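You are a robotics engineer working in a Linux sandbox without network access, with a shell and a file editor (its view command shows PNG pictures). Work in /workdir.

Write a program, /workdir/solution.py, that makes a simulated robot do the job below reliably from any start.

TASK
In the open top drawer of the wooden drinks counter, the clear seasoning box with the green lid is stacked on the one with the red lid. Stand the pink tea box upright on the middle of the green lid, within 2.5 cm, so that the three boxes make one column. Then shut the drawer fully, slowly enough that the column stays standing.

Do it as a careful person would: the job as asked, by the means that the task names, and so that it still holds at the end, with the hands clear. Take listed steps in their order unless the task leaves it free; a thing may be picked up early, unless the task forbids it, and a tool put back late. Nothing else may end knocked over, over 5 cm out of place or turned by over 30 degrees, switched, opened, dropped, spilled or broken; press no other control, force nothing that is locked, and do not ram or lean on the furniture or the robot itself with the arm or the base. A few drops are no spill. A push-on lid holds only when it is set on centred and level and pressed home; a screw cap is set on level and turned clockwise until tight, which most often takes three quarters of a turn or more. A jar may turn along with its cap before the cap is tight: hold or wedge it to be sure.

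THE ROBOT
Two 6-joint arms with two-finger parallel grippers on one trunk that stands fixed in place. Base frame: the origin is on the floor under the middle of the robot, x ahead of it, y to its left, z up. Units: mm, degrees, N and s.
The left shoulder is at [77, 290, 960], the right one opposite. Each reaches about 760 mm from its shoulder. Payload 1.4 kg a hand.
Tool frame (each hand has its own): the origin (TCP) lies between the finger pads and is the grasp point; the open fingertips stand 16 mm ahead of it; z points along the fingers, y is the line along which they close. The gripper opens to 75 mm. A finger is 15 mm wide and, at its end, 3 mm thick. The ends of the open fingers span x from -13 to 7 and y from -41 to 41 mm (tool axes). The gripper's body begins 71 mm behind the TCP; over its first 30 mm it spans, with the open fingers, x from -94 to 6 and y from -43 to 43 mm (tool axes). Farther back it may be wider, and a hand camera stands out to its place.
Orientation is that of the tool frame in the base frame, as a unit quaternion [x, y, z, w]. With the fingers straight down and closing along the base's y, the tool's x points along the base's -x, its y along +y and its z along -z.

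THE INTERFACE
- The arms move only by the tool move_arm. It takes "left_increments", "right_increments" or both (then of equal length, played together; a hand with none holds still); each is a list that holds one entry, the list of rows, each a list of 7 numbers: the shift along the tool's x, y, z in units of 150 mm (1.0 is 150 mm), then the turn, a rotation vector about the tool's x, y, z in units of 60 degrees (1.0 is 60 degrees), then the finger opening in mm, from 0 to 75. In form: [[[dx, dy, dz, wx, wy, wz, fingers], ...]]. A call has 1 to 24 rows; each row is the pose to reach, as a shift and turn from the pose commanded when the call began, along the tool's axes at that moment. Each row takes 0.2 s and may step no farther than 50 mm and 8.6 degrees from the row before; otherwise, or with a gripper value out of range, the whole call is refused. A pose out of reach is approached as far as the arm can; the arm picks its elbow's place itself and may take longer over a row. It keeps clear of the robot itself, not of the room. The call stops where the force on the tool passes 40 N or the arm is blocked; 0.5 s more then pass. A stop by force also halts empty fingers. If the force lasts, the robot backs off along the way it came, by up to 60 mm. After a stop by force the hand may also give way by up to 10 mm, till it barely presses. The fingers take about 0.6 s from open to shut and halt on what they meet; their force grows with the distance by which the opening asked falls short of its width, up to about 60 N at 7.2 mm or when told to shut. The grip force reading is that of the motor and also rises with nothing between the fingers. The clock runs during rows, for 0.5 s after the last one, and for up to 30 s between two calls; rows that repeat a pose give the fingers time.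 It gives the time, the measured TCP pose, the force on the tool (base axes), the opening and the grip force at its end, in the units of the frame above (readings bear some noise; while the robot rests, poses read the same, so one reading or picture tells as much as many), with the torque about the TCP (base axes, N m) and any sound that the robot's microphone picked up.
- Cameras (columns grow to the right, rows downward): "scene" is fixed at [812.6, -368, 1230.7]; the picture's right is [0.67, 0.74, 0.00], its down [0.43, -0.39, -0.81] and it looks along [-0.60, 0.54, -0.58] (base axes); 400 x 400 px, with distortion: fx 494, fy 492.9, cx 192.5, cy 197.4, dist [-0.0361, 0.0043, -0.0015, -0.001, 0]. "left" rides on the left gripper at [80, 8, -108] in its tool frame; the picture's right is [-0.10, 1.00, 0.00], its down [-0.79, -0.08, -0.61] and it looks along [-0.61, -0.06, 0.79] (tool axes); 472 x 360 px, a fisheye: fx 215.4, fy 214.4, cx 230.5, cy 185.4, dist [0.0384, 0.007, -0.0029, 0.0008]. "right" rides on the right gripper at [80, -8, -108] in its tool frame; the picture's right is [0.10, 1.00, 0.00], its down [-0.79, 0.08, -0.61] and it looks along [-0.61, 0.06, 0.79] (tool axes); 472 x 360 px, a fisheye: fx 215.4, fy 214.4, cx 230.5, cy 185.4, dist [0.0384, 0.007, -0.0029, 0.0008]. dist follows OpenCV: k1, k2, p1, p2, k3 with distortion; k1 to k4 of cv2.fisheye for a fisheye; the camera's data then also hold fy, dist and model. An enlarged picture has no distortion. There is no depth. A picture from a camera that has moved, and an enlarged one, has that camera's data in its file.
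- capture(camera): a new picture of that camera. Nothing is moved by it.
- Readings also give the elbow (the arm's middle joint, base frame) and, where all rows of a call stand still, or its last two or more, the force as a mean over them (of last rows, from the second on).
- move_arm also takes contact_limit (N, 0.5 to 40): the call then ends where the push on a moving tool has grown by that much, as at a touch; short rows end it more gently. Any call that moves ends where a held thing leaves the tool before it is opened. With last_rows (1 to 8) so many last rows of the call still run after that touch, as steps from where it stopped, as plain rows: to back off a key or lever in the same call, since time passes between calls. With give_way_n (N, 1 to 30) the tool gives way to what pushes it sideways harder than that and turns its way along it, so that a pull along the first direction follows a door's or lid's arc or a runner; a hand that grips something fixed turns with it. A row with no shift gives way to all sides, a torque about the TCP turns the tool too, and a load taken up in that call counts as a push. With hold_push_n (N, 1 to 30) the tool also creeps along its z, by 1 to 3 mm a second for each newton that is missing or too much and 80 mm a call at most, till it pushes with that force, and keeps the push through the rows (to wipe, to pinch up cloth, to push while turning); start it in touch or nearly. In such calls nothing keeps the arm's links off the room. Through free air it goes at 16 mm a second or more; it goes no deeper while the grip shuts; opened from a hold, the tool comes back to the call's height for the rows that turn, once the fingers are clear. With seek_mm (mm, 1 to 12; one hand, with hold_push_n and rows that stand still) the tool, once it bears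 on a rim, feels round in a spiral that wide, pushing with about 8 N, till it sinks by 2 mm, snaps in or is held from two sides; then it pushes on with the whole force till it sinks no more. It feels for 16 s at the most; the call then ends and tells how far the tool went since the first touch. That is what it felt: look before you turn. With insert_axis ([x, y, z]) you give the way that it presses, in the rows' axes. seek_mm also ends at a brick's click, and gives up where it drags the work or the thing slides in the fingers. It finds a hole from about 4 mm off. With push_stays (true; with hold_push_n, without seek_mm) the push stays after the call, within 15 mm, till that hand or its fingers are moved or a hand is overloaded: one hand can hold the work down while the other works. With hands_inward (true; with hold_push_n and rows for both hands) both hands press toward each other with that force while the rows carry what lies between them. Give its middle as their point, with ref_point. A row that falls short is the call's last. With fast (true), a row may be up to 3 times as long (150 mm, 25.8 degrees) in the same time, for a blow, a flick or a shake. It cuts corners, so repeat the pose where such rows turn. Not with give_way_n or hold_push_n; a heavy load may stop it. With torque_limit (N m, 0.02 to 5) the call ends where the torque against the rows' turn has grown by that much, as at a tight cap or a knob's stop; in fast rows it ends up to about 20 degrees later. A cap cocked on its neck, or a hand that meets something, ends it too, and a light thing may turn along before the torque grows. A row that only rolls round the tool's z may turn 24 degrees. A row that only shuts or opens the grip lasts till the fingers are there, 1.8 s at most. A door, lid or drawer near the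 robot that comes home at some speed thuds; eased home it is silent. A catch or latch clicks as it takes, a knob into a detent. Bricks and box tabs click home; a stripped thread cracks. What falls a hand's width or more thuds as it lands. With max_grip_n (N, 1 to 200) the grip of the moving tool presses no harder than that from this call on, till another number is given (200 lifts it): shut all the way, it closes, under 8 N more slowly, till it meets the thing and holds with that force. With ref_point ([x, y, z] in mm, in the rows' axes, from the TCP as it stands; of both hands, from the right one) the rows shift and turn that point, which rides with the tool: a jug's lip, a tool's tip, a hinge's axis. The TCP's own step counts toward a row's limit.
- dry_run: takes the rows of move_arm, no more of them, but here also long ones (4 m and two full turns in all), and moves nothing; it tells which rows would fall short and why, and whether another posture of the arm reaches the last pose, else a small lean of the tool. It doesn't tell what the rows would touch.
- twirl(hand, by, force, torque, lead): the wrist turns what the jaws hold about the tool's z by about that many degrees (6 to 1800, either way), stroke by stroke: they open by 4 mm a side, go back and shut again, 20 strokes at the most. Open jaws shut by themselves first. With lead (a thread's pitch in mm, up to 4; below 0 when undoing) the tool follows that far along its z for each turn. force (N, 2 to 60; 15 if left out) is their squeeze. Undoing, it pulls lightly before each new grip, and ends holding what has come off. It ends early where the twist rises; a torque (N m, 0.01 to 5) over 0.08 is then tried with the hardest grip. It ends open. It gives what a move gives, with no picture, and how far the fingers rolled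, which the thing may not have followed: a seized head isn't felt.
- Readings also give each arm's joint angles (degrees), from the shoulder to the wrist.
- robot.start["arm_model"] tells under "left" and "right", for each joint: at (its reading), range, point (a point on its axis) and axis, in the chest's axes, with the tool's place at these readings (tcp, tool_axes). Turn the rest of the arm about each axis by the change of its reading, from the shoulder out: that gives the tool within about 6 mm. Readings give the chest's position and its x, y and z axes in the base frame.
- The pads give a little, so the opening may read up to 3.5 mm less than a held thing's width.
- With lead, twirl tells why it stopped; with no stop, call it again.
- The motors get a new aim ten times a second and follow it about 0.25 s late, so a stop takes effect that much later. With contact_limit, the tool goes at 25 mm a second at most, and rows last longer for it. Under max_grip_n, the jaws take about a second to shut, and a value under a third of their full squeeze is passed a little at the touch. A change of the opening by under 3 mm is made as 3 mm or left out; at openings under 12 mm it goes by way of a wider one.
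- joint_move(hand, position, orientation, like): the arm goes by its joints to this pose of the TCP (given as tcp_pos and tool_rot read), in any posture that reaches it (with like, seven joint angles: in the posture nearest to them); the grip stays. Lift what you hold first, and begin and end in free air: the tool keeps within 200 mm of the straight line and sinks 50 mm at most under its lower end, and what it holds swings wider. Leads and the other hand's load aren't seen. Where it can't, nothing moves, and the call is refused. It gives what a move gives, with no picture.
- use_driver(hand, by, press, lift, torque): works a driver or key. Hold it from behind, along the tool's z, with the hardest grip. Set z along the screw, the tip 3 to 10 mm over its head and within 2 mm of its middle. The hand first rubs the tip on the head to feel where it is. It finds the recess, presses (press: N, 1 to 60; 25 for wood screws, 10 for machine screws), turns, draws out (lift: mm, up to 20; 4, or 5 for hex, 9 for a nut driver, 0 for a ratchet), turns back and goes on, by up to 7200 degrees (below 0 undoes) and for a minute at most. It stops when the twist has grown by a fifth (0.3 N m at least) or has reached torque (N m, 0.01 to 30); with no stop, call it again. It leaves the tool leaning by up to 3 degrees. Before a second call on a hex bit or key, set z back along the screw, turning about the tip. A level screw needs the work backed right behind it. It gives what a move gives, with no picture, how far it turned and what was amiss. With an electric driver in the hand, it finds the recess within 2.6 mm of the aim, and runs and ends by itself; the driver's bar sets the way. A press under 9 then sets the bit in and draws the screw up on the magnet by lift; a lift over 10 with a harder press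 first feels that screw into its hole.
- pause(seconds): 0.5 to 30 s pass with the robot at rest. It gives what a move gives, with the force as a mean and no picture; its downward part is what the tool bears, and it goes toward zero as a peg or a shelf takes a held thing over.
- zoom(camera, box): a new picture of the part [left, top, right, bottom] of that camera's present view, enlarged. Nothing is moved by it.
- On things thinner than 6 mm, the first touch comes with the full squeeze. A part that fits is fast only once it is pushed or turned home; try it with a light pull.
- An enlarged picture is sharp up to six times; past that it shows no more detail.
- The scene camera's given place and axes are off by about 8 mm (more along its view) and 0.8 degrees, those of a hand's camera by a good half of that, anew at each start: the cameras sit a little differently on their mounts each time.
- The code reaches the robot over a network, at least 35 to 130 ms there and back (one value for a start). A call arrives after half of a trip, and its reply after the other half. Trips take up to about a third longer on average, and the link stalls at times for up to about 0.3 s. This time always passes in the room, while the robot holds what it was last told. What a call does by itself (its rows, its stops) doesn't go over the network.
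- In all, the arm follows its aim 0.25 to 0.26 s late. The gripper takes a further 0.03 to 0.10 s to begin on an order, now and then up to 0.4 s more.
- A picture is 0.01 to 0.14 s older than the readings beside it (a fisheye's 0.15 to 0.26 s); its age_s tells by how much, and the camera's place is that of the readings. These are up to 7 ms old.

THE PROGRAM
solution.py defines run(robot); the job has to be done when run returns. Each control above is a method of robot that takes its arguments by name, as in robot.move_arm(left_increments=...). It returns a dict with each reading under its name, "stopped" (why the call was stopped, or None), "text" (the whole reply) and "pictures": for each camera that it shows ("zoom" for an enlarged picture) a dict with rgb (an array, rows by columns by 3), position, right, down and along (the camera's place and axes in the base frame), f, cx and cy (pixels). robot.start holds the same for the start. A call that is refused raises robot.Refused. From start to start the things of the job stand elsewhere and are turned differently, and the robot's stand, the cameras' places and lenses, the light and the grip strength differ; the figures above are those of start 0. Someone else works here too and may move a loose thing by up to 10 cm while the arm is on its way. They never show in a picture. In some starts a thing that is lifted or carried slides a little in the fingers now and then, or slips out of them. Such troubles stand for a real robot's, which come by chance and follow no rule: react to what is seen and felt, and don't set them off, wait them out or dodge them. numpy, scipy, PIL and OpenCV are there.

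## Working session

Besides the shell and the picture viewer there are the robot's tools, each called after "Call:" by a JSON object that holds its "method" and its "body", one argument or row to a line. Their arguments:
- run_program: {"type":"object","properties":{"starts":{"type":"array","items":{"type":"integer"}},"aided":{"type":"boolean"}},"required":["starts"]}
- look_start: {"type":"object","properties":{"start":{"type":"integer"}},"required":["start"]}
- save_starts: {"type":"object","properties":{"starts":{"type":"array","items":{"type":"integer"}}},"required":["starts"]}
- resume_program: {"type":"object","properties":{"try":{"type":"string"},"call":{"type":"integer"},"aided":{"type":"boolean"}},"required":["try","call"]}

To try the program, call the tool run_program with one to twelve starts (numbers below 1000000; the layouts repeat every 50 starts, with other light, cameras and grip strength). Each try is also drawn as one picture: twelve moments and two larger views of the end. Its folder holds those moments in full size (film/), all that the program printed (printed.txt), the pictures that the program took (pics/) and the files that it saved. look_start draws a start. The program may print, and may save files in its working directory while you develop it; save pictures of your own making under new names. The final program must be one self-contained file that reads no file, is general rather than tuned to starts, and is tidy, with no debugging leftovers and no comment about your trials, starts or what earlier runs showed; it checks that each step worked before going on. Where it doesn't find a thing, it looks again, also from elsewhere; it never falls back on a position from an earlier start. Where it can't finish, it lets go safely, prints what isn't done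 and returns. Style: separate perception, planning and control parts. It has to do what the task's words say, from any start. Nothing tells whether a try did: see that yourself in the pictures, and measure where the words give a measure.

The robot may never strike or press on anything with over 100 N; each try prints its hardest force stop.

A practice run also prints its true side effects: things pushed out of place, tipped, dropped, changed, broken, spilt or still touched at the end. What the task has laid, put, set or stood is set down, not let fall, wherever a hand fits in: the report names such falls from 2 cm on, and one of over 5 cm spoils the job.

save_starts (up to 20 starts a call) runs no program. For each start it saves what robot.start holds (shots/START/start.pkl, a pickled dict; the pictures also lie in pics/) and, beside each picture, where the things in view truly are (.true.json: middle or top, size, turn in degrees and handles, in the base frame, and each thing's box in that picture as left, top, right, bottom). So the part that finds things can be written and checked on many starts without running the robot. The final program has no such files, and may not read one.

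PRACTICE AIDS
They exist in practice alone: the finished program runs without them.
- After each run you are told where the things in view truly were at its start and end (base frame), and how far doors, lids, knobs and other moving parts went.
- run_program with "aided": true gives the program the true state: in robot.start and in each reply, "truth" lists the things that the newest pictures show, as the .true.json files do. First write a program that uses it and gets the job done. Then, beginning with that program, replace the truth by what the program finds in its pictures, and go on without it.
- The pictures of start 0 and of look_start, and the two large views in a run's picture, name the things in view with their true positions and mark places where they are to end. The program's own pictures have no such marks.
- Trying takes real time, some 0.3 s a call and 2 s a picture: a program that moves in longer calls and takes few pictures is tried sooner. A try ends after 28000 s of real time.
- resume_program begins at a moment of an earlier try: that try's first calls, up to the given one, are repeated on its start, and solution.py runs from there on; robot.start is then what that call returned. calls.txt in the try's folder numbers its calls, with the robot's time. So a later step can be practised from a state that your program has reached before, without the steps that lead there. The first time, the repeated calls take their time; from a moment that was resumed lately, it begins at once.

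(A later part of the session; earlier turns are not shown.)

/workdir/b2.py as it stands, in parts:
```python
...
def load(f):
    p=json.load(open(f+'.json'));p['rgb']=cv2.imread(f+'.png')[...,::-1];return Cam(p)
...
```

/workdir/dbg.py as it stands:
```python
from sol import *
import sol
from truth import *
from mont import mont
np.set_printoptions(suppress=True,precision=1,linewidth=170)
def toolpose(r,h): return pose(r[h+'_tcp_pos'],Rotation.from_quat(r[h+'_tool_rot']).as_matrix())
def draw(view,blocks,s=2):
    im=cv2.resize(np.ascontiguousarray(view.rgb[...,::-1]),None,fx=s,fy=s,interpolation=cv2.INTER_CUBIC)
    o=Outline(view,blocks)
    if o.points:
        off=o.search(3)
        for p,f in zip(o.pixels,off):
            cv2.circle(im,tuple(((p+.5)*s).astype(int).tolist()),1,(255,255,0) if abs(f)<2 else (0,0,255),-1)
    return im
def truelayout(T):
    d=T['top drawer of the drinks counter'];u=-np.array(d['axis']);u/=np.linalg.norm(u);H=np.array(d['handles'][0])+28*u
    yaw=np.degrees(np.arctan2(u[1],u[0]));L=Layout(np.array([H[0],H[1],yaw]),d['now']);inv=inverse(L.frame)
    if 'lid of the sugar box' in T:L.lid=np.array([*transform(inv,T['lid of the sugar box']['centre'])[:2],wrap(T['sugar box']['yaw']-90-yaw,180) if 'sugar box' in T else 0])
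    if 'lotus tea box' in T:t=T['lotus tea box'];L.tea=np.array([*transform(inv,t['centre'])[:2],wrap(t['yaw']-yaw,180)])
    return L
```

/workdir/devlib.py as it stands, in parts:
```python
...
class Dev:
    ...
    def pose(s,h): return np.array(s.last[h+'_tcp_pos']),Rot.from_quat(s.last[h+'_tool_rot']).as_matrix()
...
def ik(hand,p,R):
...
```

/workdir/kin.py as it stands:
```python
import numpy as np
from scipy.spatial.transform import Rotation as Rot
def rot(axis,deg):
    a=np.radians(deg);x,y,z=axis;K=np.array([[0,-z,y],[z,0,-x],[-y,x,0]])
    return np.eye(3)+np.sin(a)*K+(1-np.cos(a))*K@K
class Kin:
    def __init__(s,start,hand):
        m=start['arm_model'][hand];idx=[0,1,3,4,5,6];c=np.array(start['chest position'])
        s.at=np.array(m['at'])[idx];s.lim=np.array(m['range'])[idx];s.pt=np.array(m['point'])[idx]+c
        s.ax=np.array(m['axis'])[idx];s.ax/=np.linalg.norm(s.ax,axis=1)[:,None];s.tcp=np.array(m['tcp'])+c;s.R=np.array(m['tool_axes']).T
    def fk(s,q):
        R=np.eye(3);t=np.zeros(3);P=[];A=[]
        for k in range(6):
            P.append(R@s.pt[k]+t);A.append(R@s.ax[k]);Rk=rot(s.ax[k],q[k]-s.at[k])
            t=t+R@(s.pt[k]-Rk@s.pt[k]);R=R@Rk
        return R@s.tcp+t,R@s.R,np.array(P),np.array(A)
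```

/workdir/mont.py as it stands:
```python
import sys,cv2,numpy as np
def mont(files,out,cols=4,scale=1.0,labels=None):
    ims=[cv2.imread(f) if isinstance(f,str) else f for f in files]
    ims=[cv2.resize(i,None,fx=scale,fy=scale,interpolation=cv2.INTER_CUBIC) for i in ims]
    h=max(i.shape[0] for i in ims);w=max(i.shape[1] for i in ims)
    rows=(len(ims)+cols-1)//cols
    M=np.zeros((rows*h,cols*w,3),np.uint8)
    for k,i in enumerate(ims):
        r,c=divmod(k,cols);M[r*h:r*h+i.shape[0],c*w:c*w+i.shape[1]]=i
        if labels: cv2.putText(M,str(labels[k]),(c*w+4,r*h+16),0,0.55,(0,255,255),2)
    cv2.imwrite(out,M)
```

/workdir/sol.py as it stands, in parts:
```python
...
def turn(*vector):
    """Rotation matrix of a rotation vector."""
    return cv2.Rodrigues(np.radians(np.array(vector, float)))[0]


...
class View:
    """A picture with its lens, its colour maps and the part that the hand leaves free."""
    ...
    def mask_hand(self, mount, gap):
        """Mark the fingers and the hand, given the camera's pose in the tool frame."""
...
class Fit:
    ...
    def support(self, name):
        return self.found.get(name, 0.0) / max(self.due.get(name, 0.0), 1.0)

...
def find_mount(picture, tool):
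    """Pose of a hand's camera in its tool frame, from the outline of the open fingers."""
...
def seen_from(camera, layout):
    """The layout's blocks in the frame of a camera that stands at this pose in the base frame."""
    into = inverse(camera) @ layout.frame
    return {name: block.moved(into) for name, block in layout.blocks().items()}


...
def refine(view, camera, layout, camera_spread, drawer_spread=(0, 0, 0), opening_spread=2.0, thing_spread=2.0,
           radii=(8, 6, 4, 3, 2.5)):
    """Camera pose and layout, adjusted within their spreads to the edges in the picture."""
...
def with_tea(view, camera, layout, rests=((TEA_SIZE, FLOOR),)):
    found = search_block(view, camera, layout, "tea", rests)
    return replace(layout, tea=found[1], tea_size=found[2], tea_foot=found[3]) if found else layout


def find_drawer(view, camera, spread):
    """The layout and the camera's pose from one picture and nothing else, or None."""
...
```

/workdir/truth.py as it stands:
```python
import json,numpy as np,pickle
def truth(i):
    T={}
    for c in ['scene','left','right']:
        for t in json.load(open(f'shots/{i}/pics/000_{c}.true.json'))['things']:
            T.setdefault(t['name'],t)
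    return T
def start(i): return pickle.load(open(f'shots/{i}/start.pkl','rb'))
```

```bash
cd /workdir; for s in 0 22 25; do echo == $s; sed -n '/^touch/,$p' runs/007_start$s/printed.txt | cut -c1-230 ; done
```

```text
== 0
touch [ 2.4  0.1  2.7  0.2 -0.1  0.2] lag [ 1.5 -0.4  5.6  0.4 -0.1  0.3]
   #23 t24.6 right rows 3 d [ 3.8 -2.7  6.5] at [453.3, 119.5, 651.3] F [-5.1, -3.8, 4.7] gap 75.0 0.1   
z 0 [ 4.4  0.5 -0.7  0.4 -0.4  0.2] lag [ 2.6  1.3 10.2  0.7 -0.2  0.3]
   #24 t25.8 right rows 3 d [ 3.8 -2.7  6.5] at [455.5, 123.2, 650.7] F [-3.3, -4.4, 5.6] gap 75.0 0.0   
z 1 [ 8.6  1.6 -1.3  0.9 -1.2  0.4] lag [ 4.8  5.  17.6  1.6 -0.4  0.5]
   #25 t26.9 right rows 3 d [ 3.8 -2.7  6.5] at [458.2, 127.6, 649.4] F [-5.3, -4.8, 6.4] gap 75.0 0.1   
z 2 [13.6  2.8 -2.6  1.3 -2.1  0.6] lag [ 7.5  9.4 24.3  2.5 -0.8  0.7]
look pressed # 26 err [-10.8   5.7   1.8   1.1  -0.4  -0.9] drift [-0.3 -0.3  0.2] lid [134.5 -74.7   0.2] tea [216.5 130.6  -1.5] true (array([219.4, 130.8, 611. ]), -181, 0) {'tea': 0.93}
[ 6.4 -0.2 -1.2  1.4 -2.3  1.8]
   #27 t28.6 right rows 5 d [  1.9 -12.4  -6.3] at [461.4, 124.9, 649.0] F [0.3, 1.6, 4.2] gap 75.0 0.2   
lag [ 4.9 19.5 23.9  3.4 -0.9  0.7] hand [10.2 -2.7 -1.6  1.9 -2.9  0.7]
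look moved # 28 err [-11.5   7.4   1.6   1.4  -0.4  -0.7] drift [-0.3 -0.2  0.2] lid [134.5 -74.7   0.2] tea [217.2 128.6  -1.3] true (array([219.4, 130.8, 611. ]), -181, 0) {'tea': 0.93}
slip [ 6.7 -0.7 -1.8  2.2 -3.   1.8]
   #29 t30.3 right rows 5 d [  1.9 -12.4  -6.3] at [466.1, 119.4, 647.9] F [2.9, 4.7, 1.5] gap 75.0 0.0   
lag [ 3.8 26.7 22.8  5.1 -0.9  1.3] hand [10.4 -8.2 -2.9  3.3 -4.3  1.5]
look moved # 30 err [-11.7   8.8   1.6   1.3  -0.5  -0.5] drift [-0.1 -0.3  0.3] lid [134.5 -74.7   0.2] tea [217.2 124.2  -1.7] true (array([218. , 126.6, 611. ]), -182, 0) {'tea': 0.88}
slip [ 7.2 -2.4 -2.9  3.1 -4.4  3. ]
   #31 t32.1 right rows 5 d [  1.9 -12.4  -6.3] at [472.7, 107.4, 648.4] F [6.3, 8.2, -0.6] gap 75.0 0.6   
lag [ 4.6 27.5 23.3  5.4 -1.1  1.4] hand [  7.5 -20.2  -2.4   3.3  -4.7   1.8]
look moved # 32 err [-12.5  10.3   0.9   1.2  -0.5  -0.3] drift [ 0.  -0.5  0.1] lid [134.5 -74.7   0.2] tea [214.  114.2  -2.3] true (array([215.1, 115.3, 611. ]), -182, 0) {'tea': 0.93}
slip [ 7.3 -4.  -3.1  3.1 -4.7  3.9]
   #33 t33.9 right rows 5 d [  1.9 -12.4  -6.3] at [479.1, 94.8, 647.5] F [0.5, 3.5, 2.9] gap 75.0 0.3   
lag [ 5.3 27.6 22.4  5.5 -1.1  1.5] hand [  3.7 -32.1  -4.    3.3  -4.7   2. ]
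look moved # 34 err [-11.9  10.5   1.4   0.9  -0.4  -0.4] drift [-0.3 -0.4  0.3] lid [134.5 -74.7   0.2] tea [210.7 103.2  -2.6] true (array([210.9, 103.9, 611. ]), -182, 0) {'workt': 0.0, 'lid': 0.0, 'tea': 0.92}
slip [ 7.1 -6.7 -3.5  3.1 -4.5  4.1]
   #35 t35.8 right rows 5 d [  1.9 -12.4  -6.3] at [485.0, 83.8, 647.7] F [3.0, 5.3, 1.7] gap 75.0 0.1   
lag [ 5.4 29.4 22.6  5.6 -1.2  1.6] hand [  0.8 -44.3  -3.3   3.2  -4.6   2. ]
look moved # 36 err [-12.4  14.3   1.4   0.6  -0.7  -0.2] drift [-0.2 -0.4  0.3] lid [134.5 -74.6   0.1] tea [209.6  95.8  -2.5] true (array([207.4,  93.3, 611. ]), -183, 0) {'workt': 0.81, 'lid': 1.0, 'tea': 0.93}
slip [ 6.9 -8.2 -3.3  2.7 -4.6  4.4]
   #37 t37.6 right rows 5 d [  1.9 -12.4  -6.3] at [491.9, 69.0, 647.8] F [4.1, 4.8, 0.3] gap 75.0 0.7   
lag [ 6.5 27.3 22.7  5.5 -1.4  1.2] hand [ -2.4 -56.7  -3.2   2.5  -4.6   2. ]
look moved # 38 err [-13.8  16.7   1.4   0.5  -0.6   0.2] drift [-0.4  0.1  0.3] lid [134.5 -74.7   0.1] tea [205.3  85.1  -2.7] true (array([202.4,  79.9, 611. ]), -183, 0) {'workt': 1.0, 'lid': 1.0, 'tea': 0.9}
slip [  6.5 -10.3  -3.2   2.5  -4.5   4.6]
   #40 t40.1 right rows 8 d [-45.7  33.5 -30.2] at [490.8, 69.6, 676.9] F [4.3, 2.5, -2.6] gap 75.0 0.1   
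look moved # 41 err [-14.1  17.1   0.2  -0.3  -1.1   0.4] drift [-0.6  0.2  0.3] lid [134.5 -74.6   0.1] tea [205.8  87.5  -2.2] true (array([202.4,  79.9, 611. ]), -183, 0) {'workt': 1.0, 'lid': 0.47, 'tea': 0.95}
== 22
touch [ 0.3 -0.1  0.1  0.1 -0.1  0.1] lag [-1.8 -0.5  3.3  0.2 -0.2 -0.5]
   #17 t21.2 left rows 3 d [-0.3  3.2  7.3] at [444.5, 51.2, 653.6] F [-2.2, 1.8, 5.2] gap 74.9 0.1   
z 0 [ 1.4 -6.5 -1.3 -1.  -0.   0. ] lag [ 3.5 -4.3  9.9 -0.6 -1.  -0.5]
   #18 t22.4 left rows 3 d [-0.3  3.2  7.3] at [449.1, 47.2, 652.2] F [-3.6, 1.7, 6.5] gap 74.9 0.1   
z 1 [  1.9 -12.6  -2.7  -2.8   0.   -0.2] lag [ 8.1 -8.3 16.5 -1.9 -2.2 -0.7]
   #19 t23.6 left rows 3 d [-0.3  3.2  7.3] at [454.7, 42.6, 650.4] F [-3.5, 0.9, 7.8] gap 74.9 0.0   
z 2 [  2.7 -19.8  -4.5  -4.3   0.2  -0.6] lag [ 13.7 -12.9  22.7  -3.1  -3.2  -1. ]
look pressed # 20 err [  3.5 -12.9  -4.8   3.    1.3  -0.7] drift [-0.3  0.3 -0.3] lid [135.7 -74.8  -0.6] tea [181.8  -9.5 -12.5] true (array([174.8,  -4.2, 616. ]), -179, 10) {'lid': 1.0, 'tea': 0.29}
[-6.1 -6.8 -5.6 -4.6  1.2 12.8]
   #21 t25.4 left rows 5 d [ 4.  12.4 -5.2] at [453.2, 43.6, 649.0] F [1.8, -0.2, 2.1] gap 74.9 0.0   
lag [ 24.7 -18.2  21.3  -4.3  -5.2  -0.7] hand [  1.6 -19.9  -7.   -7.    0.1  -0.3]
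look moved # 22 err [  4.4 -13.4  -5.3   2.9   1.3  -0.6] drift [-0.1 -0.2 -0.1] lid [135.6 -74.4  -0.9] tea [182.  -10.3 -13.6] true (array([174.8,  -2.8, 615. ]), -179, 9) {'lid': 1.0, 'tea': 0.31}
slip [-6.8 -5.4 -7.5 -7.   1.  14.3]
   #23 t27.3 left rows 5 d [ 4.  12.4 -5.2] at [442.8, 50.3, 649.0] F [3.2, -1.4, 1.9] gap 74.9 0.3   
lag [ 26.8 -17.8  21.3  -4.3  -5.3  -0.2] hand [-0.8 -8.8 -7.5 -7.2 -0.   0.2]
look moved # 24 err [  2.7 -11.4  -3.    3.8   1.2  -0.6] drift [-0.3 -0.3 -0.2] lid [139.  -77.5  -3.8] tea [177.7   4.   -4.2] true (array([174.8,   2.8, 611. ]), -179, 0) {'workt': 0.0, 'lid': 0.96, 'tea': 0.65}
slip [-1.6 -3.  -5.2 -6.6 -0.5  5.3]
   #25 t29.2 left rows 5 d [ 4.  12.4 -5.2] at [431.7, 56.3, 648.4] F [2.3, -0.4, 3.2] gap 74.9 0.1   
lag [ 28.2 -18.1  20.7  -4.5  -5.8   0.1] hand [-4.3  5.9 -5.8 -7.1 -1.   0.5]
look moved # 26 err [  2.1 -11.2  -1.9   3.8   1.4  -0.9] drift [-0.1  0.  -0.3] lid [139.3 -79.7  -4.1] tea [174.1  14.7  -3.6] true (array([172.7,  10.6, 611. ]), -182, 0) {'workt': 0.62, 'lid': 0.92, 'tea': 0.91}
slip [-1.8 -1.  -4.7 -7.  -0.6  4.7]
   #27 t31.1 left rows 5 d [ 4.  12.4 -5.2] at [423.0, 61.8, 648.5] F [2.7, -2.5, 1.7] gap 74.9 0.1   
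lag [ 32.  -18.9  20.8  -4.5  -6.2   0.3] hand [-6.9 16.4 -4.6 -7.2 -1.1  0.4]
look moved # 28 err [  5.2 -11.8  -2.2   3.5   1.4  -1.3] drift [-0.1  0.1 -0.4] lid [139.8 -80.1  -3.8] tea [174.2  17.6  -6. ] true (array([170.6,  15.6, 611. ]), -184, 0) {'workt': 0.91, 'lid': 0.92, 'tea': 0.9}
slip [-3.2  2.9 -4.9 -7.5 -0.4  6.8]
   #29 t33.0 left rows 5 d [ 4.  12.4 -5.2] at [410.6, 67.7, 648.1] F [2.4, -1.6, 2.1] gap 74.9 0.7   
lag [ 32.1 -19.4  20.4  -4.7  -6.4   0.4] hand [-9.9 26.7 -5.3 -7.7 -0.8  0. ]
look moved # 30 err [  8.9 -11.5  -2.4   3.4   1.3  -2. ] drift [-0.1 -0.3 -0. ] lid [139.3 -81.   -4.2] tea [173.   23.4  -9.6] true (array([167.8,  24. , 611. ]), -187, 0) {'workt': 0.92, 'lid': 0.92, 'tea': 0.86}
slip [-5.2  6.9 -5.5 -7.9 -0.   9.8]
   #31 t34.9 left rows 5 d [ 4.  12.4 -5.2] at [400.4, 72.9, 647.5] F [5.1, -3.6, -0.4] gap 74.9 0.1   ['the left wrist leant on something, up to 6 N']
lag [ 34.4 -20.5  19.8  -4.5  -6.6   0.2] hand [-10.6  35.2  -6.1  -7.9  -1.   -0.9]
look moved # 32 err [ 14.4 -12.3  -2.4   3.1   1.1  -3.3] drift [-0.2  0.3  0.1] lid [136.7 -80.8  -4. ] tea [172.7  27.  -13. ] true (array([164.9,  31.1, 611. ]), -189, 0) {'workt': 0.99, 'lid': 0.93, 'tea': 0.88}
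slip [-6.5  9.  -6.1 -8.3  0.2 11.7]
   #33 t36.8 left rows 5 d [ 4.  12.4 -5.2] at [401.9, 72.6, 653.8] F [9.5, -5.5, -2.2] gap 74.9 0.0   ['the left wrist leant on something, up to 13 N']
lag [ 48.4 -27.1  26.1  -4.9  -9.3  -0.6] hand [ -6.4  29.5   0.2 -10.5  -2.3  -3.1]
look moved # 34 err [ 19.  -13.   -2.2   3.1   0.8  -4.1] drift [-0.5  0.1  0.1] lid [134.8 -80.6  -4.2] tea [174.3  24.9 -13.9] true (array([164.9,  31.1, 611. ]), -189, 0) {'workt': 1.0, 'lid': 0.98, 'tea': 0.9}
slip [ -4.8   6.    0.4 -10.8  -1.   10.8]
   #36 t39.7 left rows 10 d [-11.7 -73.7 -35.2] at [401.5, 72.4, 686.1] F [0.3, -1.3, -2.5] gap 74.9 0.1   ['the left wrist leant on something, up to 12 N']
look moved # 37 err [15.4 -9.4 -5.1  3.3  1.2 -4.2] drift [-0.3 -0.1 -0.1] lid [135.1 -83.3  -4.1] tea [175.2  25.3 -13.7] true (array([164.9,  31.1, 611. ]), -189, 0) {'workt': 1.0, 'lid': 1.0, 'tea': 0.92}
== 25
touch [ 1.1 -0.5  1.1 -0.3 -0.2 -0.1] lag [ 0.7 -0.5  4.6 -0.1 -0.2 -0.2]
   #17 t21.8 left rows 3 d [ 4.1 -2.4  6.5] at [542.6, 102.1, 650.5] F [-4.8, 2.6, 4.6] gap 74.9 0.1   
z 0 [ 2.9 -1.2 -0.6 -0.1 -0.5 -0.1] lag [ 2.5 -1.3 10.9  0.1 -0.5 -0.2]
   #18 t23.0 left rows 3 d [ 4.1 -2.4  6.5] at [546.7, 102.3, 649.0] F [-6.1, 4.1, 7.4] gap 74.9 0.1   
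z 1 [ 7.  -1.  -2.1  0.6 -1.4  0.1] lag [ 6.6 -1.1 17.4  0.7 -1.4 -0. ]
   #19 t24.2 left rows 3 d [ 4.1 -2.4  6.5] at [550.2, 102.5, 647.6] F [-5.8, 2.2, 8.9] gap 74.9 0.0   
z 2 [10.5 -0.7 -3.5  1.2 -2.2  0.3] lag [10.1 -0.9 24.   1.3 -2.1  0.3]
look pressed # 20 err [10.2 -1.2  4.5  2.5  0.1 -2.3] drift [ 0.4  0.4 -0.6] lid [132.5 -73.1  -0.6] tea [189.7 118.3  -0.2] true (array([188.6, 120. , 611. ]), 180, 0) {'workt': 1.0, 'tea': 0.94}
[ 4.8 -2.1 -0.4  1.  -2.3  0.7]
   #21 t25.9 left rows 5 d [ -4.4 -13.1  -2. ] at [549.8, 99.8, 645.7] F [-8.4, 4.1, 8.1] gap 74.9 0.2   
lag [ 6.6 10.1 22.1  3.8 -1.   0.3] hand [ 9.  -4.5 -2.3  3.5 -1.2  0.2]
look moved # 22 err [10.5 -1.1  5.4  2.5  0.6 -2.3] drift [ 0.2  0.2 -0.7] lid [132.5 -73.1  -0.6] tea [189.8 117.1  -0.5] true (array([188.6, 120. , 611. ]), 180, 0) {'workt': 0.83, 'tea': 0.89}
slip [ 4.7 -3.5 -1.3  3.5 -0.8  1.1]
   #23 t27.8 left rows 5 d [ -4.4 -13.1  -2. ] at [555.6, 93.9, 645.4] F [-6.0, 5.8, 8.0] gap 74.9 0.4   
lag [ 9.2 17.8 21.8  4.4 -1.5  1. ] hand [ 15.1 -10.2  -1.6   4.1  -1.3   0.8]
look moved # 24 err [ 9.9 -0.4  5.8  2.8  1.1 -2.2] drift [ 0.1  0.4 -0.7] lid [132.5 -73.1  -0.6] tea [194. 115.  -2.] true (array([192.6, 116. , 611. ]), 180, 0) {'workt': 0.87, 'tea': 0.66}
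slip [ 6.4 -6.1 -1.3  4.5 -0.9  3.4]
   #25 t29.8 left rows 5 d [ -4.4 -13.1  -2. ] at [563.7, 78.3, 646.5] F [-5.4, 6.2, 7.1] gap 74.9 0.2   
lag [14.2 15.9 22.9  3.6 -2.5  1. ] hand [ 22.9 -25.   -0.2   3.6  -1.8   0.9]
look moved # 26 err [11.1  0.2  3.8  2.8  0.1 -2.1] drift [ 0.2  0.1 -0.6] lid [132.5 -73.1  -0.6] tea [201.5 104.8  -1.8] true (array([198.6, 105. , 611. ]), 174, 0) {'workt': 0.91, 'tea': 0.54}
slip [  8.2 -10.9  -2.1   3.5  -2.8   3.2]
   #28 t32.2 left rows 7 d [-39.5  31.9 -35.1] at [564.6, 81.1, 675.1] F [5.8, -3.2, -2.4] gap 74.9 0.2   
look moved # 29 err [11.1  1.9  0.3  2.9  0.3 -1.9] drift [-0.1  0.3 -0.6] lid [132.5 -72.9  -0.5] tea [201.2 106.2  -6.1] true (array([199.6, 105. , 611. ]), 174, 0) {'workt': 0.96, 'lid': 1.0, 'tea': 0.89}
```

```bash
cd /workdir && cat > st.py <<'E'
from dbg import *
from devlib import ik
from kin import Kin
import pickle,glob,sys
np.set_printoptions(precision=2)
for f in sorted(glob.glob('runs/00[67]*/log.pkl')):
    Lg=pickle.load(open(f,'rb'));S=Lg[0][2]
    for h in('left','right'):
        K=Kin(S,h);cmd=toolpose(S,h);D=[];prev=None
        for k,kw,r in Lg:
            if k=='move_arm' and h+'_increments' in kw:
                row=np.array(kw[h+'_increments'][0][-1]);cmd=cmd@pose(row[:3]*150,turn(*row[3:6]*60))
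                qc,_=ik(h,cmd[:3,3],cmd[:3,:3]);T=toolpose(r,h);q,_=ik(h,T[:3,3],T[:3,:3])
                p,R,P,A=K.fk(q);F=np.array(r[h+'_wrist_force']);M=np.array(r[h+'_ft_torque'])
                tau=np.array([a@(np.cross((p-pt)/1000,F)+M) for a,pt in zip(A,P)])
                D.append(np.r_[q-qc,tau,q-prev if prev is not None else np.zeros(6)]);prev=q
        D=np.array(D)
        if len(D)>8:
            print(f,h)
            out=[]
            for j in range(6):
                A=np.c_[np.radians(D[:,j]),np.ones(len(D))];c,res,_,_=np.linalg.lstsq(A,D[:,6+j],rcond=None);out.append('%6.1f %5.2f (%4.2f)'%(*c,np.std(A@c-D[:,6+j])))
            print(' | '.join(out))
            if 'start0' in f and '007' in f or '22' in f:print(D)
E
python st.py
```

```text
runs/006_start0/log.pkl right
  40.6  0.11 (0.35) |    9.6 -0.50 (0.95) |   89.8 -0.00 (0.76) |   50.3  0.50 (0.59) |    4.2 -0.16 (0.23) |    7.2  0.03 (0.07)
runs/006_start9/log.pkl right
  48.6 -0.00 (0.39) |   55.7 -0.00 (0.66) |   92.9  0.31 (0.55) |   13.5  0.28 (0.52) |   18.3 -0.06 (0.24) |    8.7 -0.02 (0.07)
runs/007_start0/log.pkl right
  31.2  0.24 (0.32) |   26.7 -0.43 (1.15) |   80.0  0.03 (0.63) |   42.8  0.50 (0.57) |    2.9 -0.19 (0.23) |    6.2  0.05 (0.07)
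[[ -0.25   0.6   -0.63  -0.31  -0.13  -0.02   0.11  -0.3   -0.83  -0.37  -0.1    0.06   0.     0.     0.     0.     0.     0.  ]
 [ -0.14  -0.03  -0.25   0.66   0.51   0.14  -0.04   0.34   1.28   0.93   0.08  -0.01  31.34  27.28   1.56 -46.77 -13.13   9.97]
 [  0.01  -0.9    1.04  -0.03   0.48   0.17  -0.09   0.63   1.33   0.91   0.01   0.     9.32  34.56 -28.44 -15.22  -3.95   1.55]
 [  0.05  -0.99   0.7    0.1    0.35   0.49   0.44   0.19   1.42   1.21  -0.33   0.1    2.59  15.21 -16.63  -2.88  -2.77  -1.06]
 [  0.15  -0.79   0.46  -0.2    0.42   0.55   0.42   0.26   1.17   0.96  -0.29   0.12  -0.17   1.93  -2.58   1.2   -0.77  -1.2 ]
 [  0.2   -0.82   0.96   0.34   0.12   0.28   0.66   0.32   1.33   1.09  -0.36   0.11  -0.08   4.61  -0.65  -3.03   0.04   0.08]
 [  0.05  -0.8    0.05   0.43  -0.11   0.03   0.49  -0.42   0.22   0.35  -0.3    0.09   0.17   0.15  -0.18  -2.15   1.14  -0.13]
 [ -0.08  -0.69  -0.27   0.23  -0.15  -0.15  -0.31  -1.18  -0.76  -0.26  -0.02  -0.03   0.13   0.06   0.91  -0.63   0.05   0.1 ]
 [ -0.16  -0.85   0.88   0.23  -0.06  -0.19   0.06   0.09   0.59   0.49  -0.06   0.03   0.05   2.65  -0.23  -0.84  -0.06   0.17]
 [ -0.16  -0.97   1.43  -0.6   -0.12  -0.27   0.21   0.35   1.06   0.8   -0.22   0.03   0.32   0.34  -1.38  -0.28   0.35  -0.  ]
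 [ -0.21  -0.86   0.55   0.08  -0.41  -0.34   0.53   0.79   1.68   1.22  -0.37   0.06   0.02   2.14  -2.38   0.5    0.01  -0.03]
 [ -0.24  -1.3    0.46   0.33  -0.69  -0.28   0.67  -0.62   0.91   1.    -0.54   0.11  -0.02   0.95  -1.02  -0.21  -0.28   0.07]
 [ -0.24  -2.01   0.48   0.22  -1.16  -0.11  -0.22  -1.36   0.35   0.77  -0.44   0.05  -0.     0.73  -1.02  -0.51  -0.47   0.16]
 [ -0.24  -2.46   0.19   0.03  -1.7   -0.     0.5   -1.31   0.66   1.02  -0.75   0.1    0.     1.03  -1.42  -0.54  -0.54   0.11]
 [  0.63  -1.59  -1.19  -0.42  -1.73   1.12   0.44  -2.73  -1.69  -0.63  -0.4    0.23  -0.6   -0.05   0.63  -1.1   -0.8   -0.22]
 [  0.93  -0.86  -1.62  -2.02  -3.03   1.65   0.62  -2.44  -2.27  -1.2   -0.24   0.21  -1.2   -0.05   1.28  -2.07  -2.06  -0.83]
 [  0.93  -0.92  -1.48  -2.38  -3.33   1.63   0.7   -2.71  -3.32  -1.97  -0.04   0.24  -1.52  -0.72   1.58  -0.65  -1.05  -1.42]
 [  0.91  -0.7   -1.73  -2.33  -3.55   1.69   1.14  -2.35  -1.71  -0.75  -0.51   0.32  -1.55  -0.34   0.95  -0.07  -0.97  -1.37]
 [  1.07  -0.62  -1.9   -2.38  -3.68   1.79   1.02  -2.61  -2.43  -1.26  -0.39   0.25  -1.38  -0.38   0.79  -0.    -0.89  -1.36]
 [  0.94  -0.98  -1.19  -2.8   -3.51   1.9    0.53  -2.    -2.24  -1.25  -0.19   0.15  -1.69  -0.72   1.46  -0.22  -0.57  -1.37]
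 [  0.07   0.97  -0.53  -0.29  -0.14   0.07  -0.47  -0.11  -1.13  -0.93   0.33  -0.16   0.07  -4.86   2.77   2.25  -0.14   0.07]]
runs/007_start22/log.pkl left
  -7.2  0.19 (0.40) |   64.8  0.00 (0.86) |   86.7  0.04 (0.51) |   19.5  0.40 (0.43) |    0.7 -0.17 (0.21) |   12.2 -0.00 (0.08)
[[ -0.29   0.45  -0.23  -0.7    0.44  -0.06   0.12  -0.05  -1.06  -0.86  -0.11   0.08   0.     0.     0.     0.     0.     0.  ]
 [ -0.45  -0.55  -0.1   -0.07   0.35  -0.49  -0.09   0.16   0.72   0.42   0.14  -0.04   9.98   2.71   4.97 -10.01  -2.36  16.91]
 [ -0.19  -0.27   0.11  -0.25   0.14  -0.02   0.03  -0.02   0.96   0.72  -0.04  -0.11  15.21  35.57   3.33 -53.13  -6.1   47.11]
 [  0.03  -0.77   0.39   0.23   0.02   0.     0.66   0.46   1.55   0.92  -0.3   -0.16   2.72  19.1  -11.84 -11.31  -0.17  10.26]
 [ -0.14  -0.99   0.48   0.52   0.13  -0.29   0.37  -0.17   0.8    0.54  -0.23  -0.09  -0.19   6.35  -0.49  -5.8   -0.04   0.45]
 [ -0.    -0.81   0.35   0.58   0.04  -0.29   0.9    0.3    0.96   0.54  -0.36  -0.13  -0.14   1.41  -0.43  -1.21  -0.65   0.2 ]
 [  0.2   -0.74   0.65  -0.    -0.01  -0.39   0.64  -0.43   0.51   0.35  -0.36  -0.04  -0.01   3.1   -0.23  -3.38   0.06   0.17]
 [  0.21  -0.78   0.63   0.09   0.14  -0.32   0.82   0.02   0.97   0.56  -0.41  -0.07  -0.39   2.23  -1.03  -1.09  -0.16   0.01]
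 [  0.22  -1.41   0.27   0.03  -0.28  -0.16  -0.14  -1.45   0.11   0.16  -0.27  -0.03   0.01   0.89  -1.    -0.93  -0.42   0.17]
 [  0.21  -2.1    0.62  -1.26  -0.95  -0.12   0.26  -1.72   0.29   0.22  -0.45  -0.08  -0.01   0.83  -0.33  -2.13  -0.67   0.04]
 [  0.18  -2.51   0.3   -1.92  -1.75  -0.18   0.57  -2.47  -0.21  -0.02  -0.68  -0.02  -0.03   1.14  -1.07  -1.46  -0.8   -0.06]
 [  0.17  -1.22  -1.08  -4.23  -1.89   0.32  -0.4   -1.71  -1.43  -0.8    0.02   0.07  -0.1   -0.04   2.8   -5.15  -0.17   0.41]
 [  0.09  -1.24  -1.2   -4.27  -1.67   0.63  -0.23  -2.02  -2.03  -1.03  -0.09   0.16  -0.18  -1.2    3.89  -2.85   0.18   0.21]
 [  0.13  -1.13  -0.96  -5.24  -1.48   0.99  -0.47  -2.31  -1.87  -1.05  -0.08   0.19  -0.08  -0.94   4.12  -3.77   0.15   0.25]
 [  0.1   -1.01  -1.57  -5.07  -1.29   1.11   0.23  -1.9   -1.98  -1.02  -0.23   0.22  -0.15  -0.8    3.14  -2.65   0.14  -0.  ]
 [  0.14  -0.97  -1.38  -5.58  -1.34   1.24  -0.08  -1.87  -1.79  -0.96  -0.14   0.24  -0.09  -0.75   3.82  -3.33  -0.1    0.01]
 [  0.23  -0.85  -1.93  -5.28  -1.21   1.04   0.06  -2.1   -3.04  -1.56  -0.04   0.22  -0.06  -0.53   2.98  -2.56   0.08  -0.33]
 [  0.51  -1.26  -3.42  -5.82  -0.78   0.29  -0.27  -3.24  -5.29  -2.71   0.21   0.28   0.13  -0.91   1.94  -3.45   0.37  -0.9 ]
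 [  0.05   0.57  -0.23  -0.19   0.02   0.03   0.38   0.7    0.06   0.07  -0.    -0.02   0.05  -7.39   2.58   4.96   0.02   0.03]]
runs/007_start25/log.pkl left
  63.1 -0.38 (0.45) |   30.3  0.21 (0.79) |  105.9  0.34 (0.64) |   21.9  0.89 (0.84) |   13.4  0.27 (0.21) |   12.9 -0.11 (0.11)
```

```bash
cd /workdir && cat > t3.py <<'E'
from dbg import *
import time,sys
from multiprocessing import Pool
cv2.setNumThreads(1)
def one(i):
    S=start(i);TL=truelayout(truth(i));out=[];ims=[]
    for h in('left','right'):
        T=toolpose(S,h);m=find_mount(S['pictures'][h],T);v=View(S['pictures'][h]);v.mask_hand(m,75)
        r=find_drawer(v,T@m,(3,3))
        if r is None:out.append(f'{i} {h} none');ims.append(draw(v,{},1));continue
        cam,L,f=r;L=with_tea(v,cam,L);cam,L,f=refine(v,cam,L,(2,.5),(3,3,1),5,4)
        out.append(' '.join(map(str,(i,h,'dr',L.drawer-TL.drawer,round(L.opening),'lid',L.lid-TL.lid,'tea',None if L.tea is None else L.tea-TL.tea,{k[:5]:round(float(f.support(k)),2) for k in f.due}))))
        ims.append(draw(v,seen_from(cam,L),1))
    return out,ims
with Pool(2) as p:R=p.map(one,range(30))
for o,_ in R:print('\n'.join(o))
mont([im for _,ims in R[:8] for im in ims],'v/a.png',4)
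E
OMP_NUM_THREADS=1 OPENBLAS_NUM_THREADS=1 python t3.py
```

```text
0 left none
0 right dr [-2.1 -3.8 -0.9] 302 lid [3.3 0.2 1. ] tea [ 2.3  2.8 -0.6] {'panel': 0.92, 'left ': 0.97, 'right': 0.65, 'workt': 0.49, 'lid': 1.0, 'tea': 0.96}
1 left dr [-16.9  18.7  -1.8] 299 lid [ -2.  -12.3   1.1] tea [ -0.2 -15.2  -0.9] {'panel': 0.88, 'left ': 0.46, 'right': 0.9, 'workt': 0.53, 'lid': 1.0, 'tea': 1.0}
1 right dr [-7.1 -4.1 -1.9] 303 lid [ 2.5 -1.3 -0.3] tea [1.6 0.3 1.8] {'panel': 0.94, 'left ': 0.97, 'right': 0.66, 'workt': 0.75, 'lid': 1.0, 'tea': 1.0}
2 left dr [14.9 -1.5  3.6] 301 lid [-0.5 -1.   1.8] tea [-0.1 -1.1  1.8] {'panel': 1.0, 'left ': 0.97, 'right': 0.46, 'workt': 0.54, 'lid': 1.0, 'tea': 1.0}
2 right dr [-5.9 -0.3  1.3] 300 lid [3.1 0.9 0.6] tea [ 1.2  1.5 -0.5] {'panel': 0.92, 'left ': 0.99, 'right': 0.51, 'workt': 0.54, 'lid': 1.0, 'tea': 1.0}
3 left dr [ 2.9 -2.8  2. ] 301 lid [ 0.1 -0.7  1.5] tea [ 2.4 -1.9  1.4] {'panel': 1.0, 'left ': 0.7, 'right': 0.73, 'workt': 0.56, 'lid': 1.0, 'tea': 0.91}
3 right dr [-8.8 -0.6  2. ] 298 lid [4.1 1.5 2.5] tea [ 0.8  5.3 -5.4] {'panel': 0.9, 'left ': 0.98, 'right': 0.57, 'workt': 0.59, 'lid': 1.0, 'tea': 1.0}
4 left dr [-52.2  79.   -4.5] 322 lid [ 11.2 -94.5  -3.2] tea [ 23.3 -91.9  -1.2] {'panel': 0.74, 'left ': 0.24, 'right': 0.02, 'workt': 0.59, 'lid': 1.0, 'tea': 0.56}
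4 right dr [ -0.4 -11.7  -3.1] 302 lid [ 2.1 -0.9 -1. ] tea [1.1 3.8 1. ] {'panel': 0.94, 'left ': 0.99, 'right': 0.57, 'workt': 0.75, 'lid': 1.0, 'tea': 0.78}
5 left dr [-4.  -1.8  0.6] 302 lid [ 1.3 -1.1 -1.1] tea [ 0.6  1.2 -0.4] {'panel': 1.0, 'left ': 0.91, 'right': 0.54, 'workt': 0.53, 'lid': 1.0, 'tea': 0.96}
5 right dr [ 6.6 -3.2 -3.5] 302 lid [ 3.2 -0.   0.4] tea [ 0.2  0.7 -0.7] {'panel': 1.0, 'left ': 0.95, 'right': 0.73, 'workt': 0.43, 'lid': 1.0, 'tea': 1.0}
6 left none
6 right dr [-8.7  2.2 -0.6] 303 lid [ 2.3 -1.3 -0.7] tea [ 2.9  2.1 -3.8] {'panel': 0.82, 'left ': 0.93, 'right': 0.71, 'workt': 0.95, 'lid': 1.0, 'tea': 1.0}
7 left dr [-22.   18.3   0.7] 304 lid [  3.5 -20.7 -89.3] tea [-3.8 -9.4 -1.3] {'panel': 0.93, 'left ': 0.48, 'right': 0.59, 'workt': 0.47, 'lid': 0.78, 'tea': 0.66}
7 right dr [-5.7 -1.7 -1.4] 292 lid [ 2.4  0.5 -0. ] tea [ 1.6  1.1 -2.7] {'panel': 0.92, 'left ': 1.0, 'right': 0.65, 'workt': 0.66, 'lid': 1.0, 'tea': 0.98}
8 left dr [-7.9 -6.9 -1.2] 302 lid [-0.9 -0.5 -0.3] tea [0.2 1.3 0.3] {'panel': 0.93, 'left ': 0.98, 'right': 0.77, 'workt': 0.64, 'lid': 1.0, 'tea': 1.0}
8 right dr [-9.5 -1.  -0.1] 307 lid [ 1.9 -0.2  1.3] tea [ 6.1  1.6 -2.1] {'panel': 0.87, 'left ': 0.99, 'right': 0.71, 'workt': 0.51, 'lid': 1.0, 'tea': 0.93}
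9 left dr [ 5.1 -0.   1.4] 303 lid [ 1.5 -2.   1.2] tea [ 2.  -0.5  0.1] {'panel': 1.0, 'left ': 0.87, 'right': 0.79, 'workt': 0.61, 'lid': 1.0, 'tea': 0.93}
9 right dr [-6.7 -6.  -4.6] 306 lid [ 4.  -1.1  0.9] tea [ 2.9  1.8 -0.7] {'panel': 0.95, 'left ': 0.99, 'right': 0.65, 'workt': 0.69, 'lid': 1.0, 'tea': 0.96}
10 left none
10 right dr [-10.8   5.    4.4] 295 lid [2.6 2.2 1.2] tea [-3.5 -3.8  1.7] {'panel': 0.77, 'left ': 0.96, 'right': 0.6, 'workt': 0.33, 'lid': 1.0, 'tea': 1.0}
11 left none
11 right dr [-10.    1.8   2. ] 296 lid [ 3.  -0.  -0.6] tea [-2.3  0.3 -1.8] {'panel': 0.88, 'left ': 0.89, 'right': 0.81, 'workt': 0.37, 'lid': 1.0, 'tea': 1.0}
12 left dr [-0.8  1.7 -0.4] 303 lid [ 0.1 -1.1  0.4] tea [ 0.8 -0.2 -0.2] {'panel': 1.0, 'left ': 0.99, 'right': 0.6, 'workt': 0.54, 'lid': 1.0, 'tea': 1.0}
12 right dr [-3.1 -2.5 -0.5] 302 lid [ 1.4 -0.5  0.3] tea [0.  0.5 0.8] {'panel': 0.84, 'left ': 1.0, 'right': 0.67, 'workt': 0.32, 'lid': 1.0, 'tea': 0.87}
13 left none
13 right dr [-0.9  1.9  2.3] 302 lid [ 2.7 -1.9  0.2] tea [-2.8 -0.2 -0.1] {'panel': 0.92, 'left ': 1.0, 'right': 0.77, 'workt': 0.79, 'lid': 1.0, 'tea': 1.0}
14 left dr [2.9 0.4 0.4] 305 lid [ 1.5 -1.5  0.7] tea [2.8 0.7 0.3] {'panel': 1.0, 'left ': 0.82, 'right': 0.48, 'workt': 0.58, 'lid': 1.0, 'tea': 1.0}
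14 right dr [ 0.  -0.1 -2.6] 302 lid [2.9 0.2 0.4] tea [ 1.9  1.  -0.4] {'panel': 0.87, 'left ': 1.0, 'right': 0.73, 'workt': 0.57, 'lid': 1.0, 'tea': 0.98}
15 left dr [-29.1  -3.   -6.8] 303 lid [ 0.1 -1.6  0.6] tea [ 1.9 -1.4 -0.7] {'panel': 0.91, 'left ': 0.98, 'right': 0.9, 'workt': 0.54, 'lid': 1.0, 'tea': 0.85}
15 right dr [-9.4  1.1  0.2] 302 lid [ 2.3 -0.6  0.3] tea [1.1 0.1 1.1] {'panel': 0.92, 'left ': 0.99, 'right': 0.93, 'workt': 0.79, 'lid': 1.0, 'tea': 1.0}
16 left dr [-9.7 -1.  -1.2] 302 lid [-0.1 -0.7  1. ] tea [0.  0.5 0.2] {'panel': 0.99, 'left ': 0.64, 'right': 0.47, 'workt': 0.63, 'lid': 1.0, 'tea': 1.0}
16 right dr [-8.6 -1.2  2.4] 301 lid [3.4 0.5 1.2] tea [ 2.   1.  -0.1] {'panel': 0.85, 'left ': 0.99, 'right': 0.67, 'workt': 0.5, 'lid': 1.0, 'tea': 0.97}
17 left dr [-16.4  -6.6  -2.6] 293 lid [2.4 0.7 0.5] tea [ 0.5  0.2 -0. ] {'panel': 0.9, 'left ': 1.0, 'right': 0.57, 'workt': 0.41, 'lid': 1.0, 'tea': 0.96}
17 right dr [-3.8 -0.4  2. ] 295 lid [0.3 0.5 1.1] tea [0.4 3.6 1.1] {'panel': 0.87, 'left ': 1.0, 'right': 0.56, 'workt': 1.0, 'lid': 1.0, 'tea': 0.99}
18 left none
18 right none
19 left none
19 right dr [-2.2 -1.9  1.1] 301 lid [3.6 0.8 0.1] tea [ 3.2 -0.3  0.8] {'panel': 0.95, 'left ': 0.98, 'right': 0.65, 'workt': 0.26, 'lid': 1.0, 'tea': 0.86}
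20 left none
20 right dr [-4.9 -2.4 -2.7] 299 lid [ 2.9 -1.4  0.3] tea [ 2.1 -0.8  0.6] {'panel': 0.85, 'left ': 0.98, 'right': 0.79, 'workt': 0.53, 'lid': 1.0, 'tea': 1.0}
21 left none
21 right dr [1.5 0.2 3. ] 302 lid [ 3.3 -0.3 -0.6] tea [ 0.6 -1.5  0.6] {'panel': 0.93, 'left ': 0.98, 'right': 0.69, 'workt': 0.65, 'lid': 1.0, 'tea': 1.0}
22 left dr [ 2.5 -1.8  1.6] 302 lid [-2.1 -0.3  1.2] tea [-0.5 -0.2 -0.7] {'panel': 0.99, 'left ': 0.99, 'right': 0.54, 'workt': 0.55, 'lid': 1.0, 'tea': 0.9}
22 right dr [ 2.6 -4.   0.2] 301 lid [ 1.7 -0.3  0.3] tea [ 0.7 -0.3  0.7] {'panel': 0.97, 'left ': 1.0, 'right': 0.71, 'workt': 0.38, 'lid': 1.0, 'tea': 0.94}
23 left none
23 right dr [0.4 3.9 4.6] 298 lid [ 3.3  0.  -1. ] tea [ 0.6 -2.5  0.5] {'panel': 0.95, 'left ': 0.78, 'right': 0.68, 'workt': 0.44, 'lid': 1.0, 'tea': 1.0}
24 left none
24 right dr [-3.  -6.7 -1. ] 298 lid [3.3 0.3 0.4] tea [ 1.   1.7 -3.4] {'panel': 0.89, 'left ': 0.95, 'right': 0.6, 'workt': 0.64, 'lid': 1.0, 'tea': 0.85}
25 left dr [10.3  8.9  2.6] 290 lid [ 1.8 -1.6 -0.8] tea None {'panel': 1.0, 'left ': 0.46, 'right': 0.5, 'workt': 0.72, 'lid': 0.99}
25 right dr [ 7.5  0.3 -3.2] 302 lid [ 1.3 -0.4 -0. ] tea [1.5 1.3 0.1] {'panel': 0.97, 'left ': 0.96, 'right': 0.84, 'workt': 1.0, 'lid': 1.0, 'tea': 0.99}
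26 left none
26 right dr [-4.3 -3.4  1.2] 301 lid [2.1 0.3 0.2] tea [-0.1 -0.3 -0.5] {'panel': 0.82, 'left ': 0.99, 'right': 0.85, 'workt': 0.59, 'lid': 1.0, 'tea': 1.0}
27 left dr [-30.7  25.3  -2.3] 306 lid [ -0.1 -28.5   0.9] tea None {'panel': 0.69, 'left ': 0.26, 'right': 0.02, 'workt': 0.55, 'lid': 1.0}
27 right dr [-1.9 -3.3 -1.1] 298 lid [2.1 0.8 0.9] tea [-1.6  0.5 -1. ] {'panel': 0.87, 'left ': 0.94, 'right': 0.61, 'workt': 0.63, 'lid': 1.0, 'tea': 0.98}
28 left none
28 right dr [-15.2   6.3   2.3] 294 lid [ 1.2 -0.2 -1.3] tea [22.7 -5.  -0.2] {'panel': 0.93, 'left ': 0.81, 'right': 0.56, 'workt': 0.84, 'lid': 1.0, 'tea': 0.98}
29 left dr [-11.6  -5.6  -3.8] 306 lid [ 3.3 -2.3  1.1] tea [ 3.9  0.6 -0. ] {'panel': 1.0, 'left ': 1.0, 'right': 0.71, 'workt': 0.59, 'lid': 1.0, 'tea': 0.99}
29 right dr [-8.9 -6.3 -1.4] 298 lid [4.  0.8 1.4] tea [0.6 0.  1.3] {'panel': 0.95, 'left ': 0.96, 'right': 0.63, 'workt': 0.63, 'lid': 1.0, 'tea': 1.0}
```

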